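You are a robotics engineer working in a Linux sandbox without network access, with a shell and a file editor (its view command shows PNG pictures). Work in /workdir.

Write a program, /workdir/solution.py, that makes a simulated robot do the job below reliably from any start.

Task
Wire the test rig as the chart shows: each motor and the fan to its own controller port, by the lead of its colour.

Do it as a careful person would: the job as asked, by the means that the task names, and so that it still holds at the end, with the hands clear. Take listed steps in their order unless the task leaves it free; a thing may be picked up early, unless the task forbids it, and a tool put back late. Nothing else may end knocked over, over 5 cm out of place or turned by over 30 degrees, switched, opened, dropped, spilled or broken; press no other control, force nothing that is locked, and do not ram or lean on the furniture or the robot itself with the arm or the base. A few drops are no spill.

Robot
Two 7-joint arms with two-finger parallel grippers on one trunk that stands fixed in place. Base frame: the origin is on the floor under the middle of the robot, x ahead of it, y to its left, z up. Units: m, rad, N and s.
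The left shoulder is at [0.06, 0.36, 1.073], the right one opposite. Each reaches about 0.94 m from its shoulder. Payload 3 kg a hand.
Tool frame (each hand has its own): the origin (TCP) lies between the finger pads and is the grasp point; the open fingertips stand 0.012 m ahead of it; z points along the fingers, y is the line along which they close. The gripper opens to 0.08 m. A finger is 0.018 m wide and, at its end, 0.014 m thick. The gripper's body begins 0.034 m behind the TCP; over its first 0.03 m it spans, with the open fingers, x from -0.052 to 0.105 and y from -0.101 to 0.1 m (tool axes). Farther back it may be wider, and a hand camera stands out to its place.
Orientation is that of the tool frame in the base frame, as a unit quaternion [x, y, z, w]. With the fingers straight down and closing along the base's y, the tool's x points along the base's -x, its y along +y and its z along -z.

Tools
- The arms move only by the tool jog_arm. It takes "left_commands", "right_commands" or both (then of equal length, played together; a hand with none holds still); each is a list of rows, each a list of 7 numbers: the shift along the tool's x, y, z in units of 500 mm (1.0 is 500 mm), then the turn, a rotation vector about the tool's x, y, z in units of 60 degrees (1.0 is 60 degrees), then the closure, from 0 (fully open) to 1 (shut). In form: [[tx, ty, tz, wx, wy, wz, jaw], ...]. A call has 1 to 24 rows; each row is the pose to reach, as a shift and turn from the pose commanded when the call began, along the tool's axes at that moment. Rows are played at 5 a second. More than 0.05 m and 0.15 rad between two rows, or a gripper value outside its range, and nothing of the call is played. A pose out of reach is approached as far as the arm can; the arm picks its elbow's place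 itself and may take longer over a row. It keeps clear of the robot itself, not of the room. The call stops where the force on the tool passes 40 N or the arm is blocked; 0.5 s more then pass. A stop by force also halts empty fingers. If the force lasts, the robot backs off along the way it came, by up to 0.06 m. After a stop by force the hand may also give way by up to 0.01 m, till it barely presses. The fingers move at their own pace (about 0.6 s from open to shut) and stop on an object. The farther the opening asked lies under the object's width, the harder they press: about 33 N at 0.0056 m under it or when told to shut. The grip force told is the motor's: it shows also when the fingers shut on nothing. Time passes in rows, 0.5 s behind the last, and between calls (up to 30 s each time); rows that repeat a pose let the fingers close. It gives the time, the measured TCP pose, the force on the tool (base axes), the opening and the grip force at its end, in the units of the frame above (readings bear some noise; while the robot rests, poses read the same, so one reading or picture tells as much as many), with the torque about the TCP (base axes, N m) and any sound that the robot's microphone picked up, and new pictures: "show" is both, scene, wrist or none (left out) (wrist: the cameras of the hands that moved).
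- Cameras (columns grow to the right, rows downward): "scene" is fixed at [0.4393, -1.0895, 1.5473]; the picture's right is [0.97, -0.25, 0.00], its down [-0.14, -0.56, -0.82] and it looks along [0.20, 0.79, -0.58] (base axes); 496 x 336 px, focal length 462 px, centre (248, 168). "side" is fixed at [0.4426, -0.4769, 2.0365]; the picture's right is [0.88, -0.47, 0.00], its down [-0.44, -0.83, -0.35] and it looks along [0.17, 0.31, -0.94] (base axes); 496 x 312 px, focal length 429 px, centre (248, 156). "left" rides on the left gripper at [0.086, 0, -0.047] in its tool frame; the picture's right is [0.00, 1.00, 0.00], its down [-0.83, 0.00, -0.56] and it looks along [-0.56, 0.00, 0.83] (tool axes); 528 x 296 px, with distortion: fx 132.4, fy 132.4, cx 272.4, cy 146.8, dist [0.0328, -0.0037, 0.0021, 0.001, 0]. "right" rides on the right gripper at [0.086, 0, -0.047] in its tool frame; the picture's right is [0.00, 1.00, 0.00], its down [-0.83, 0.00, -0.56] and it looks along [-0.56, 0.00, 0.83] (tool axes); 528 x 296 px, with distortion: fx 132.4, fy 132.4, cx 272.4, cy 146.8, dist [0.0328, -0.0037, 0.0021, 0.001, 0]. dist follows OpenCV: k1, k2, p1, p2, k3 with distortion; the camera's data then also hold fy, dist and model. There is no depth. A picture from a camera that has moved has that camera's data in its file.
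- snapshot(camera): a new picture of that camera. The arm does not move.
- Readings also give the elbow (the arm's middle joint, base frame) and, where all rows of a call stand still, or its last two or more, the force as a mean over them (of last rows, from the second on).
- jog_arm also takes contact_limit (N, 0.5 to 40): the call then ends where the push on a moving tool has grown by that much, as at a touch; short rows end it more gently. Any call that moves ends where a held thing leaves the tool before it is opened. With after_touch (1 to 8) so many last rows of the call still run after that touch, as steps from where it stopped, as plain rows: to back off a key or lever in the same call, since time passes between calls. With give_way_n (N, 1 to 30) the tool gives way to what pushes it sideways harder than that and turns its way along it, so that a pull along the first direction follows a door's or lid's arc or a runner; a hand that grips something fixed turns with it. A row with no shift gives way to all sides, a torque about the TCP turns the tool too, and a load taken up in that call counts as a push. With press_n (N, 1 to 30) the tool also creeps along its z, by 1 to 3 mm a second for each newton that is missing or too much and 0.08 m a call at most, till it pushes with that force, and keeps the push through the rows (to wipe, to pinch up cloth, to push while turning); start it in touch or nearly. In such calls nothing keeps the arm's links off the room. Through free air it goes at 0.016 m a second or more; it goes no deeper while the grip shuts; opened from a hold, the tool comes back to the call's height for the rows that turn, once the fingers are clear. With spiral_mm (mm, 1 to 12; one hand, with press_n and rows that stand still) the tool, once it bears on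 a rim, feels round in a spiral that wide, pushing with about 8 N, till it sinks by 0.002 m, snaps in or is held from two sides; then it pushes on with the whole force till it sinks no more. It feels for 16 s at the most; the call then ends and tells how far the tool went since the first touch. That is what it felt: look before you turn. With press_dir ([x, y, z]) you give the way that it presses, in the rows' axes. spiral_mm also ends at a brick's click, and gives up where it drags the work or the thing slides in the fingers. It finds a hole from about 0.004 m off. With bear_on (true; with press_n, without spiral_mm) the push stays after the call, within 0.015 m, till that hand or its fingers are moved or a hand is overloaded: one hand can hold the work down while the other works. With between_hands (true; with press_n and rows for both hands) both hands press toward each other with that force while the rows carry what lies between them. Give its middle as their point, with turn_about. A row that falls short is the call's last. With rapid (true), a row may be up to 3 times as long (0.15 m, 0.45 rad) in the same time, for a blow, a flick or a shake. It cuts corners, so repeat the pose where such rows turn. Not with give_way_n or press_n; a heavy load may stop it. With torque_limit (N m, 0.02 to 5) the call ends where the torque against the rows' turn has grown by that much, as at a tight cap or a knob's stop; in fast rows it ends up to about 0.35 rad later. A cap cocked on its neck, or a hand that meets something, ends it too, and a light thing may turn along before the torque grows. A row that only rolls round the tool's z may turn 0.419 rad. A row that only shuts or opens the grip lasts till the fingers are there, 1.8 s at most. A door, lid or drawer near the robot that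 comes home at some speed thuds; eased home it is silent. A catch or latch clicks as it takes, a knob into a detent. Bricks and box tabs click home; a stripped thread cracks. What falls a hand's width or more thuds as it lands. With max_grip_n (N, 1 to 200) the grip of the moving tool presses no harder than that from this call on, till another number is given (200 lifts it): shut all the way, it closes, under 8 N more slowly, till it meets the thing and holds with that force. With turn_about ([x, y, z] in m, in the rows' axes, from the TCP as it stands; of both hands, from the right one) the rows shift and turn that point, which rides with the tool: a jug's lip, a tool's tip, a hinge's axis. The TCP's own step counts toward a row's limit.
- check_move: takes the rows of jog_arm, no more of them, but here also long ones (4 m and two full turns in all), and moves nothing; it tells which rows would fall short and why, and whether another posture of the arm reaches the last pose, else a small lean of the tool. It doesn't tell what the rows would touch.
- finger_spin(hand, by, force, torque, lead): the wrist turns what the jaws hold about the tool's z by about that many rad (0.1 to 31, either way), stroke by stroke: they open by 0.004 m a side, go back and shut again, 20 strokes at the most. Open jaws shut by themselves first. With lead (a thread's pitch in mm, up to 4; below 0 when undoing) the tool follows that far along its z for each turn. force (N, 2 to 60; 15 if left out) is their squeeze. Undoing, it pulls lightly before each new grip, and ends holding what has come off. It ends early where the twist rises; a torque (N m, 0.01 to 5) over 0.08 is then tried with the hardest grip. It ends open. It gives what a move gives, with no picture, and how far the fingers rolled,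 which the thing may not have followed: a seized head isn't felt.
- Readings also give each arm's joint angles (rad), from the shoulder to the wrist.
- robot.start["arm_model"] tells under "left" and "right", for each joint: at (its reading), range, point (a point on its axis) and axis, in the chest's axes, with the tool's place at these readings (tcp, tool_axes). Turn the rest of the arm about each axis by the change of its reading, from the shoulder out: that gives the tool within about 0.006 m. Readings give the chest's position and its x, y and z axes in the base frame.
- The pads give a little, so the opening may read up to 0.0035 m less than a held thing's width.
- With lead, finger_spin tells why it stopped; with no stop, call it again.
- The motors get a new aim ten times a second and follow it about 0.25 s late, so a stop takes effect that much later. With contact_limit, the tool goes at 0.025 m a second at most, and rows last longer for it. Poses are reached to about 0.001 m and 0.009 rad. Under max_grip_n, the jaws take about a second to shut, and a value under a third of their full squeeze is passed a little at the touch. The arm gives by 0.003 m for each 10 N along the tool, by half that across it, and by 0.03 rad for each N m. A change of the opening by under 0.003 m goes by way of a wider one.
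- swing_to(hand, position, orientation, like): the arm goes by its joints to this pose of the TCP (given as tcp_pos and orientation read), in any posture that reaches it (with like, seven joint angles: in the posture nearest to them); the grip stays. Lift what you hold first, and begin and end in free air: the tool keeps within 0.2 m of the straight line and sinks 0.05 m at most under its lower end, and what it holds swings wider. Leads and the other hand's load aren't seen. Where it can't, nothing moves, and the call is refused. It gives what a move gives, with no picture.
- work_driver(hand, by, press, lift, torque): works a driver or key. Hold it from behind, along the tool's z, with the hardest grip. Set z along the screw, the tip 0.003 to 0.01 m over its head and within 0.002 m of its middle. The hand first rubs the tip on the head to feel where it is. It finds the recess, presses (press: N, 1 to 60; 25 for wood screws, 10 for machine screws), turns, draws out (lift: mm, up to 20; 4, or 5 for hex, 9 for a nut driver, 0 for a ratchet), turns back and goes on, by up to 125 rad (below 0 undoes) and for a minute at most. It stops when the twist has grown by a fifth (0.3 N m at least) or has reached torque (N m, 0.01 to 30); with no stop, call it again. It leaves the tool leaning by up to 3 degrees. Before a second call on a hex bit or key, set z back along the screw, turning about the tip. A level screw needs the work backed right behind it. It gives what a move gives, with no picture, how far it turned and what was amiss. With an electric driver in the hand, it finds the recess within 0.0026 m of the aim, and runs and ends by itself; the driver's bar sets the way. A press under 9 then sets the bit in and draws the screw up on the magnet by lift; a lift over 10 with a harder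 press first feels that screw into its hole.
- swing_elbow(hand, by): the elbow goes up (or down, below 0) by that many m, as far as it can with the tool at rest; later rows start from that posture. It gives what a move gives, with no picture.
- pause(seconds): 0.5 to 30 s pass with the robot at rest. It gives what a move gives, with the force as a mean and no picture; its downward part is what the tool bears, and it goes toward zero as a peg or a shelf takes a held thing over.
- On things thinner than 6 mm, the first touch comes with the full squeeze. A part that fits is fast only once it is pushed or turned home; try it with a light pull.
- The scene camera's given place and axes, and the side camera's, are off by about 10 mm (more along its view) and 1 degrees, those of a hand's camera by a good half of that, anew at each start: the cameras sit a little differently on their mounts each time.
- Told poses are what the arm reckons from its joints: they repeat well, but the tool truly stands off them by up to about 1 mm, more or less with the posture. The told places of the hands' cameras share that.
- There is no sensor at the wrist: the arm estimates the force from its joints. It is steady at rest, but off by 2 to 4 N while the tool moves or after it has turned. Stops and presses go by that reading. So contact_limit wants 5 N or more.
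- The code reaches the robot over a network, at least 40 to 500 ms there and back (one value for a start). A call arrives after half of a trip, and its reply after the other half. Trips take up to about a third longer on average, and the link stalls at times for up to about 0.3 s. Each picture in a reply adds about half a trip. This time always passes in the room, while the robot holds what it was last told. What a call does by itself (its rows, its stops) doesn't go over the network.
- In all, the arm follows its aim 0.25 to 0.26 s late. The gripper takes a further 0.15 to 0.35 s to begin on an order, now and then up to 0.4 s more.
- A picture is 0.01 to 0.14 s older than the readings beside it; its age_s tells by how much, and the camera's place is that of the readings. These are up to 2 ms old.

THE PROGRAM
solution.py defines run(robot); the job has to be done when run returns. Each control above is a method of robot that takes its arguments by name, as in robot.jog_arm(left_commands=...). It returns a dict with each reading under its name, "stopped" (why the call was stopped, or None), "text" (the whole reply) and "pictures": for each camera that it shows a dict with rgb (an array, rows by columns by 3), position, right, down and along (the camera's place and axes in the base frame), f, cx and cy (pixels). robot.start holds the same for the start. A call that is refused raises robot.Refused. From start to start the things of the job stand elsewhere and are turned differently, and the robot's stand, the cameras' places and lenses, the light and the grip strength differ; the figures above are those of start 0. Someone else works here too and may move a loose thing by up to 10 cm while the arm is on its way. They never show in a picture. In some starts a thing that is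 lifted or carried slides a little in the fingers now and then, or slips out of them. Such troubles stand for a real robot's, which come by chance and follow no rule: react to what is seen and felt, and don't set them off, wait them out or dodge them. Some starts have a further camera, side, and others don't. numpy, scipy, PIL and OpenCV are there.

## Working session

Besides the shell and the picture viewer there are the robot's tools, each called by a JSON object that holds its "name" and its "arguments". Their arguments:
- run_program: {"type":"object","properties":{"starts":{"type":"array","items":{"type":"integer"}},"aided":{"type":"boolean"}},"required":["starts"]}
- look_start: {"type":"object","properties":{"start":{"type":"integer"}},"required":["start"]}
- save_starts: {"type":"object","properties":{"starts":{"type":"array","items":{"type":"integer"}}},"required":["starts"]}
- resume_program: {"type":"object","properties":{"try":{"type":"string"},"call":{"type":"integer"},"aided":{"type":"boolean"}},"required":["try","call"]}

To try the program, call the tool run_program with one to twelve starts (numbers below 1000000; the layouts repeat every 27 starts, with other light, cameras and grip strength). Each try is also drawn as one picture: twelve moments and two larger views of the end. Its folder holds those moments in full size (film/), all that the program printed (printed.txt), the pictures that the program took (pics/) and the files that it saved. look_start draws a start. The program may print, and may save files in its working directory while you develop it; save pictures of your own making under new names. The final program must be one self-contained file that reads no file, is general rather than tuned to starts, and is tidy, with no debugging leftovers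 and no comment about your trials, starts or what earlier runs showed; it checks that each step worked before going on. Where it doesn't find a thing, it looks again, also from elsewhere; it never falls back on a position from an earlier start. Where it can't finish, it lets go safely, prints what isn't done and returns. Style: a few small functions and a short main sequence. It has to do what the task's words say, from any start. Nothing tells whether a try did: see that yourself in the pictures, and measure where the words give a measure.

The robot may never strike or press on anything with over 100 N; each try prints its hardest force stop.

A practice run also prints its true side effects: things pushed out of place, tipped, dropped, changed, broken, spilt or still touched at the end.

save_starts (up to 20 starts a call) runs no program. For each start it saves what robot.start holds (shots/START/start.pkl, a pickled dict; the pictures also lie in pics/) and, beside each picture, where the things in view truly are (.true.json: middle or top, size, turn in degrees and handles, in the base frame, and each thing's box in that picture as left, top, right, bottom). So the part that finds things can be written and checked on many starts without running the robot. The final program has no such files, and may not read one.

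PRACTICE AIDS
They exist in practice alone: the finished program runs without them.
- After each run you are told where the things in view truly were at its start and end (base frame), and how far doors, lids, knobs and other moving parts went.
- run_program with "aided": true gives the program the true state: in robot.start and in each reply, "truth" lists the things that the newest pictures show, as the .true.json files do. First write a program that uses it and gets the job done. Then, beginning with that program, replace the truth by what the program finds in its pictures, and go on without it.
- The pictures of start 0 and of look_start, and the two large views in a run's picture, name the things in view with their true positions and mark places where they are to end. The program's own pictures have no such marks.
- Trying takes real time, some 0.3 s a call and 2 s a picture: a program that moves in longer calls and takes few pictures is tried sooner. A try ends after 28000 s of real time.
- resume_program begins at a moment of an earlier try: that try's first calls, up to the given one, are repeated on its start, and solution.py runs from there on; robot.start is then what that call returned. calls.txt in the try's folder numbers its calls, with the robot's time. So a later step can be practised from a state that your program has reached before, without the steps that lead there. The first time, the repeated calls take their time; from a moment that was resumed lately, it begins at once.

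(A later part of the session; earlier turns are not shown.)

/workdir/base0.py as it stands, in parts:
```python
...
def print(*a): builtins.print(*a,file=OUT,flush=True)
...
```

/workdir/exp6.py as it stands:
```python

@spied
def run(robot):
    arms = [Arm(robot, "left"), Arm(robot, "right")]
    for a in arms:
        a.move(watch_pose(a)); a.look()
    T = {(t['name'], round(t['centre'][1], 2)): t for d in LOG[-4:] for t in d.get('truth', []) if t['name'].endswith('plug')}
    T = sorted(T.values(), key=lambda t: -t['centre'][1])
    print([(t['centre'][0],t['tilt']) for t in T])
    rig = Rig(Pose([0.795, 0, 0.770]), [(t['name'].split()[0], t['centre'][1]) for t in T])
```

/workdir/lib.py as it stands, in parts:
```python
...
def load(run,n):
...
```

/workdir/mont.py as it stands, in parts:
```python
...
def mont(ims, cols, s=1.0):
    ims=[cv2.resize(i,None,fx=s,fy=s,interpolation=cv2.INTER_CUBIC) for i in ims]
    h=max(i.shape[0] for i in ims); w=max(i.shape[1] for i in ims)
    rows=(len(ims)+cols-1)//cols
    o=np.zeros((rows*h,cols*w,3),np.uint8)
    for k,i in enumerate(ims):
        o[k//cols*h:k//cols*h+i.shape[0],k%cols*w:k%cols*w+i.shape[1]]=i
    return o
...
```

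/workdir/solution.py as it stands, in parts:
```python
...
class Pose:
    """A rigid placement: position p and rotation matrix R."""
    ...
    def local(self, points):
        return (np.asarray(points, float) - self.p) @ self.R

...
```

```bash
cd /workdir && for s in 115 122; do echo == $s; grep -vE "true |LOOK|CHECK" runs/019_start$s/out.txt | awk '/green 8/{f=1} f' | head -n 42 | cut -c1-230; done
```

```text
== 115
[73] STEP right green 8 t 117.3 [(0, '', 12.1, 11.3), (2, '', 11.6, 11.0), (1, '', 3.1, 2.8), (3, 'y', 7.8, 1.9), (4, '', 10.6, 5.4), (7, '', 4.7, 14.3), (8, '', -1.2, 1.7), (6, '', 2.0, 11.0), (9, '', 1.8, 10.9)]
[80]    free fit (0.6976 -0.2306 0.7461 yaw -24.7 up -0.5) 0.1744310570675378 [ 0.697 -0.231  0.747] -0.00861698270808726
[80]    fit (0.6976 -0.2305 0.7466 yaw -24.7 up 0.0) 0.17396055944076858 cover 0.0 err [0. 0. 0. 0. 0. 0.]
[80]    GRIP c0.00 e0.00 k0.00 yaw-25    
[83]    down [ 0.373 -0.138  0.908] [-1.6  1.2  1.2]
[84]    width 0.0153 28.4
[89]    >> the right tool went since the first touch: [0.0072, -0.0005, -0.0002] | heard: snap | stopped in row 3 (right hand): it sank and bears again, or is held from two sides; the commanded pose is now the measured one
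[89]    pushed 11.5 [ 0.531 -0.513 -1.292] [-0.4  1.4  0.9]
[90]    tug 0.29999998210025314 [ 6.1  1.  -1.4]
[94]    OK
[100] STEP right orange 6 t 170.8 [(0, '', 12.1, 11.3), (2, '', 11.8, 11.0), (1, '', 3.1, 2.8), (3, 'y', 7.8, 1.7), (4, '', 9.8, 5.4), (7, '', 3.8, 14.3), (6, '', -0.0, 11.0), (9, '', 0.8, 10.9)]
[107]    free fit (0.7268 -0.3307 0.7453 yaw -1.6 up -0.0) 0.11346072394928988 [ 0.727 -0.331  0.745] 0.012986238496126113
[107]    fit (0.7267 -0.3307 0.7466 yaw -1.6 up 0.0) 0.1148768831627779 cover 0.0 err [0. 0. 0. 0. 0. 0.]
[107]    GRIP c0.03 e0.00 k0.03 yaw-2    
[110]    down [0.313 1.288 0.208] [-1.  -0.9 -0.2]
[111]    width 0.0153 28.0
[116]    >> the right tool went since the first touch: [0.0068, 0.0002, 0.0008] | heard: snap | stopped in row 3 (right hand): it sank and bears again, or is held from two sides; the commanded pose is now the measured one
[116]    pushed 4.5 [ 1.085 -0.005  0.608] [-1.8 -2.3 -1.3]
[117]    tug 0.0999999940333807 [ 6.2 -1.2 -3. ]
[121]    OK
[127] STEP right orange 9 t 219.9 [(0, '', 12.2, 11.3), (2, '', 11.8, 11.0), (1, '', 3.1, 2.8), (3, 'y', 7.8, 1.7), (4, '', 9.9, 5.4), (7, '', 3.8, 14.3), (9, '', -1.7, 10.9)]
[134]    free fit (0.7192 -0.3861 0.7458 yaw -54.4 up -0.7) 0.12226017557296631 [ 0.719 -0.386  0.746] 0.03602428075987442
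[134]    fit (0.7190 -0.3861 0.7466 yaw -54.4 up 0.0) 0.12194563399036958 cover 0.0 err [0. 0. 0. 0. 0. 0.]
[134]    GRIP c0.20 e0.20 k0.00 yaw-43    
[137]    down [ 0.296 -0.591  0.108] [-0.4 -0.6  0.2]
[138]    width 0.0153 28.0
[143]    >> the right tool went since the first touch: [0.0067, 0.0001, 0.0008] | heard: snap | stopped in row 3 (right hand): it sank and bears again, or is held from two sides; the commanded pose is now the measured one
[143]    pushed 4.299999999999983 [ 0.354 -0.044  0.608] [ 0.3  0.3 -1.3]
[144]    tug 0.09999999403349172 [ 6.8 -0.3 -2.8]
[148]    OK
[154] STEP right blue 3 t 264.3 [(0, '', 12.1, 11.3), (2, '', 11.6, 11.0), (1, '', 3.1, 2.8), (3, 'y', 7.8, 1.7), (4, '', 9.9, 5.4), (7, '', 3.8, 14.3)]
[155]    ASIDE
[161]    free fit (0.6972 -0.0004 0.7467 yaw 11.3 up -2.9) 0.18485752354812 [ 0.697 -0.     0.747] 0.01820424283315785
[161]    fit (0.6972 -0.0004 0.7466 yaw 11.3 up 0.0) 0.18428688941920326 cover 0.0 err [0. 0. 0. 0. 0. 0.]
[161]    GRIP c1.00 e0.00 k0.00 yaw11    STAGE 0.655 -0.072 2
[164]    down [ 0.201 -0.174 -0.492] [0.7 1.5 0.1]
[165]    width 0.015 27.9
[177] STEP right yellow 7 t 301.7 [(0, '', 12.0, 11.3), (2, '', 11.6, 11.0), (1, '', 2.9, 2.7), (3, '', 8.6, 12.6), (4, '', 7.9, 2.4), (7, '', 0.4, 11.3)]
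[184]    free fit (0.7595 -0.0614 0.7457 yaw -8.0 up -0.2) 0.11087440005115366 [ 0.76  -0.061  0.745] 0.020468398177438753
[184]    fit (0.7594 -0.0614 0.7466 yaw -8.0 up 0.0) 0.11051396324935327 cover 0.0 err [0. 0. 0. 0. 0. 0.]
[184]    GRIP c0.00 e0.00 k0.00 yaw-8    
[187]    down [-0.454 -0.04  -0.492] [ 0.8 -0.5 -0.1]
== 122
[356] STEP right green 8 t 627.3 [(8, '', -0.4, 11.5)]
[363]    free fit (0.6756 -0.1873 0.7448 yaw -36.2 up 0.4) 0.15612117311129958 [ 0.675 -0.188  0.745] -0.00042509050751894954
[363]    fit (0.6755 -0.1873 0.7458 yaw -36.2 up 0.0) 0.1564512288104324 cover 0.17548076923076922 err [0. 0. 0. 0. 0. 0.]
[363]    GRIP c2.46 e0.36 k0.40 yaw-41 cord-50  PULL[-31.  24.] STAGE 0.714 -0.228 -7
[366]    down [ 0.18  -0.551  0.153] [ 1.9 -0.1 -1.4]
[367]    width 0.0021 31.7
[380] STEP right green 8 t 669.6 [(8, '', -2.4, 13.1)]
[387]    free fit (0.7144 -0.2328 0.7446 yaw -27.6 up -1.2) 0.15970025442466665 [ 0.715 -0.233  0.744] -0.004312734324377612
[387]    fit (0.7144 -0.2328 0.7458 yaw -27.7 up 0.0) 0.15861210504007867 cover 0.0 err [0. 0. 0. 0. 0. 0.]
[387]    GRIP c0.00 e0.00 k0.00 yaw-28    
[390]    down [0.571 0.166 0.553] [ 0.   0.1 -0.6]
[391]    width 0.0152 32.4
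[396]    >> the right tool went since the first touch: [0.0071, -0.0007, -0.0001] | heard: snap | stopped in row 3 (right hand): it sank and bears again, or is held from two sides; the commanded pose is now the measured one
[396]    pushed 3.6000000000000227 [-0.722 -1.062 -0.447] [ 1.7 -1.2 -0.5]
[397]    tug 0.19999999993276607 [ 7.7 -0.7 -0.2]
[401]    OK
[411]    down [-0.232 -0.887  0.661] [0.3 0.2 0.5]
[412]    width 0.0152 31.2
[413]    pressed 0.19999966060464786 [-21.    2.    4.5]
[415]    tug 0.10018405707621589 [ 8.6 -1.4  0.1]
[425]    down [-0.203 -0.174  0.461] [-1.3 -2.3  1.6]
[426]    width 0.015 32.0
[427]    pressed 0.29999949090708283 [-21.    2.9   6.3]
[429]    tug 0.20018388737865084 [ 6.6 -3.2  2.5]
[438]    down [ 0.225  0.339 -0.539] [1.2 2.2 1.2]
[439]    width 0.0152 32.1
[440]    pressed 0.7003672656640514 [-22.5   3.6   5.7]
[442]    tug 0.09999983030232393 [ 3.8 -1.9  1.6]
[451]    down [-0.087 -0.56   0.161] [ 0.2 -2.5  0.2]
[452]    width 0.015 31.6
[453]    pressed 0.20018388737853984 [-22.    4.8   5.7]
[455]    tug 0.10018405707632692 [ 5.7 -2.5  0.8]
[464]    down [ 0.172 -0.045  0.253] [ 3.1 -0.1  0.8]
[465]    width 0.0152 32.3
[466]    pressed 0.29999740737334746 [-20.1  -7.3   6. ]
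[468]    tug 0.09999999996638304 [ 8.2 -1.7  0. ]
[477]    down [ 0.673 -0.684  0.053] [0.3 0.  1.7]
[478]    width 0.0152 32.3
[479]    pressed 0.20000518498459144 [-20.5  -3.8   5.6]
[481]    tug 0.09999740744047035 [6.7 2.1 1.5]
[490]    down [ 0.275  0.385 -0.747] [-1.  -2.3  0.5]
[491]    width 0.0152 31.6
```

```bash
cd /workdir && cat mont.py; grep snapshot runs/020_start159/calls.txt | sed -n 19,100p | awk '{printf "%s ", $1}'
```

```text
import sys, cv2, numpy as np
def mont(ims, cols, s=1.0):
    ims=[cv2.resize(i,None,fx=s,fy=s,interpolation=cv2.INTER_CUBIC) for i in ims]
    h=max(i.shape[0] for i in ims); w=max(i.shape[1] for i in ims)
    rows=(len(ims)+cols-1)//cols
    o=np.zeros((rows*h,cols*w,3),np.uint8)
    for k,i in enumerate(ims):
        o[k//cols*h:k//cols*h+i.shape[0],k%cols*w:k%cols*w+i.shape[1]]=i
    return o
if __name__=='__main__':
    out,cols,s=sys.argv[1],int(sys.argv[2]),float(sys.argv[3])
    cv2.imwrite(out,mont([cv2.imread(f) for f in sys.argv[4:]],cols,s))
44 46 49 51 53 60 70 72 75 77 79 86 97 99 102 104 106 113 123 125 128 130 132 139 149 151 154 156 158 172 174 177 179 181 196 198 201 203 205 212 222 224 227 229 231 238 248 250 253 255 257 264 274 276 279 281 283 290 300 302 305 307 309 316 326 328 331 333 335 342 353 355 487 489 
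```

```bash
cd /workdir && cat dbg.py src/*.py exp6.py > solution.py && python - <<'EOF'
import cv2, numpy as np
from mont import mont
P='runs/020_start159/pics/'
ims=[cv2.imread(P+f)[90:250,190:360] for f in ['074_right.png','106_right.png','138_right.png','167_right.png','248_right.png','276_left.png','304_left.png','332_left.png']]
cv2.imwrite('v/held159.png',mont(ims,4,1.9))
EOF
```

```text
[ WARN:0@0.030] global loadsave.cpp:275 findDecoder imread_('runs/020_start159/pics/304_left.png'): can't open/read file: check file path/integrity
Traceback (most recent call last):
  File "<stdin>", line 4, in <module>
TypeError: 'NoneType' object is not subscriptable
```

View /workdir/v/held159.png

```text
The path /workdir/v/held159.png does not exist. Please provide a valid path.
```

{"name": "resume_program", "arguments": {"try": "020_start159", "call": 250, "aided": true}}

```text
start 159: the program ran to its end; ended at 440 s after 4 calls; force stops 0; side effects: none; picture: runs/026_start159/film.png
truly, at the start (base frame, m): red lead middle [0.66, 0.254, 0.743]; red plug middle [0.728, 0.332, 0.746], turned -70.0 degrees; red plug middle [0.763, 0.238, 0.746], turned -70.0 degrees; blue lead middle [0.588, 0.022, 0.744]; blue plug middle [0.691, 0.041, 0.747], turned -108.0 degrees; blue plug middle [0.659, -0.056, 0.746], turned -109.0 degrees; yellow lead middle [0.654, 0.044, 0.743]; yellow plug middle [0.735, 0.109, 0.746], turned -80.0 degrees; yellow plug middle [0.752, 0.011, 0.746], turned -80.0 degrees; green lead middle [0.653, -0.174, 0.743]; green plug middle [0.739, -0.115, 0.746], turned -84.0 degrees; green plug middle [0.75, -0.214, 0.746], turned -84.0 degrees; orange lead middle [0.563, -0.301, 0.743]; orange plug middle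 [0.662, -0.27, 0.746], turned -102.0 degrees; orange plug middle [0.642, -0.368, 0.746], turned -102.0 degrees
truly, at the end (base frame, m): red lead middle [0.66, 0.254, 0.743]; red plug middle [0.728, 0.332, 0.746], turned -70.0 degrees; red plug middle [0.763, 0.238, 0.746], turned -70.0 degrees; blue lead middle [0.548, 0.032, 0.742]; blue plug middle [0.627, 0.103, 0.746], turned -85.0 degrees; blue plug middle [0.647, -0.039, 0.746], turned -102.0 degrees; yellow lead middle [0.697, -0.108, 0.754]; yellow plug middle [0.781, -0.025, 0.768], turned -90.0 degrees; yellow plug middle [0.782, -0.19, 0.77], turned -90.0 degrees; green lead middle [0.701, -0.164, 0.756]; green plug middle [0.782, -0.073, 0.77], turned -89.0 degrees; green plug middle [0.782, -0.255, 0.77], turned -90.0 degrees; orange lead middle [0.703, -0.22, 0.759]; orange plug middle [0.782, -0.121, 0.771], turned -89.0 degrees; orange plug middle [0.782, -0.32, 0.77], turned -90.0 degrees; wiring chart middle [1.059, -0.059, 0.873], turned -81.0 degrees
[(0.728, 90), (0.763, 90), (0.627, 90), (0.781, 98), (0.647, 90), (0.782, 89), (0.782, 88), (0.782, 89), (0.782, 88), (0.782, 88)]
```

```bash
cd /workdir && python - <<'EOF'
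import cv2, numpy as np
from mont import mont
P='runs/020_start159/pics/'
ims=[cv2.imread(P+f)[140:260,210:340] for f in ['074_right.png','106_right.png','138_right.png','167_right.png','248_right.png','276_left.png','304_right.png','332_left.png']]
cv2.imwrite('v/held159.png',mont(ims,4,2.4))
EOF
```

```text
(no output)
```

View /workdir/v/held159.png

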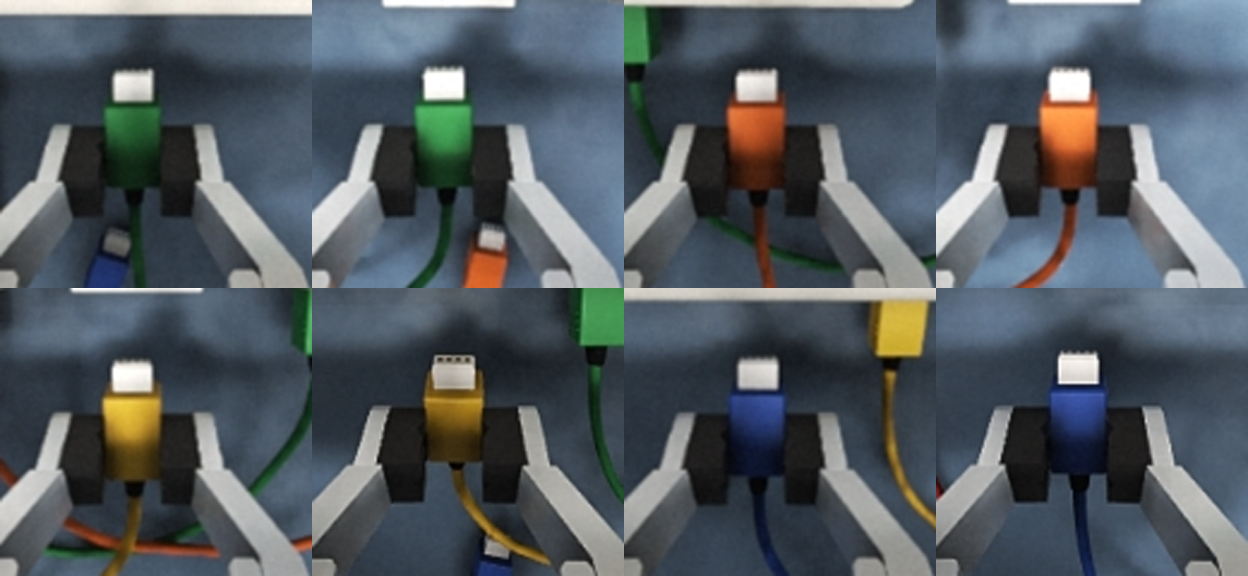

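```bash
cd /workdir && cp final_v6.py solution.py && cat t_ih2.py; cat > t_ih3.py <<'EOF'
import sys,pickle,glob
from final_v6 import *
out=[]
for d in sorted(glob.glob('runs/01[79]_*')):
    L=pickle.load(open(d+'/log.pkl','rb'));D=pickle.load(open(d+'/dbg.pkl','rb'))
    for k,e in enumerate(L):
        if e['call']=='snapshot':
            n=e['args']['camera']
            if 0.0135<e[n+'_gripper_width']<0.0165:
                P=Pose(e[n+'_tcp_pos'],Rotation.from_quat(e[n+'_orientation']).as_matrix())
                m,p,R,cols,along=D['cal'][n][:5]
                s=int(np.argmin(abs(Pose(p,R).local(P.p)[1]-along)))
                out.append((d[5:],k,n,s,cols[s],e['pictures'][n],m,P.p,P.R))
pickle.dump(out,open('held.pkl','wb'));print(len(out))
EOF
python t_ih3.py; cat runs/020_start159/pics/276_left.json
```

```text
from lib import *
import re
R=[];TG=[]
for d in sorted(glob.glob('runs/01[123]*')):
    run=d[5:];txt=open(d+'/out.txt').read()
    L,arms,view=load(run,50)
    for l in txt.split('\n'):
        s=re.match(r'\[(\d+)\] (STEP|CHECK) (\w+) (\w+)',l)
        if s: kind,hand,col=s.group(2,3,4)
        s=re.match(r'\[(\d+)\]\s+in hand',l)
        if s:
            k=int(s.group(1));a=arms[hand=='right'];a.read(L[k-1]);v=view(k);plug=a.pose@HOLD.inverse()
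            top = v.shows([col], plug.place(lattice(np.linspace(-0.009, 0.009, 10), [-0.004, 0, 0.004], [0.0065]))).mean()
            R.append((top,covering(v,col,plug),run,k,col))
        s=re.match(r'\[(\d+)\]\s+tug',l)
        if s:
            k=int(s.group(1));TG.append((kind,run,k,(np.array(L[k-1][hand+'_tcp_pos'])-L[k][hand+'_tcp_pos'])*1e3,L[k-1][hand+'_ft_force'][0],L[k][hand+'_ft_force'][0]))
print(len(R));[print(r) for r in R if r[0]<.6 or r[1]>.03]
for kind in('STEP','CHECK'):
    A=np.array([np.r_[t[3],t[4:]] for t in TG if t[0]==kind]);print(kind,len(A));print(np.percentile(A,[0,1,50,99,100],axis=0))
[print(t) for t in TG if np.linalg.norm(t[3])>.6]
{"position": [0.8064, -0.0241, 0.8864], "right": [0.0004, -1.0, -0.0037], "down": [-0.9875, -0.001, 0.1581], "along": [-0.1581, 0.0036, -0.9874], "f": 132.4, "cx": 272.4, "cy": 146.8, "fy": 132.4, "dist": [0.0328, -0.0037, 0.0021, 0.001, 0], "model": "radial", "age_s": 0.02}Traceback (most recent call last):
  File "/workdir/t_ih3.py", line 9, in <module>
    if 0.0135<e[n+'_gripper_width']<0.0165:
              ~^^^^^^^^^^^^^^^^^^^^
KeyError: 'left_gripper_width'
```

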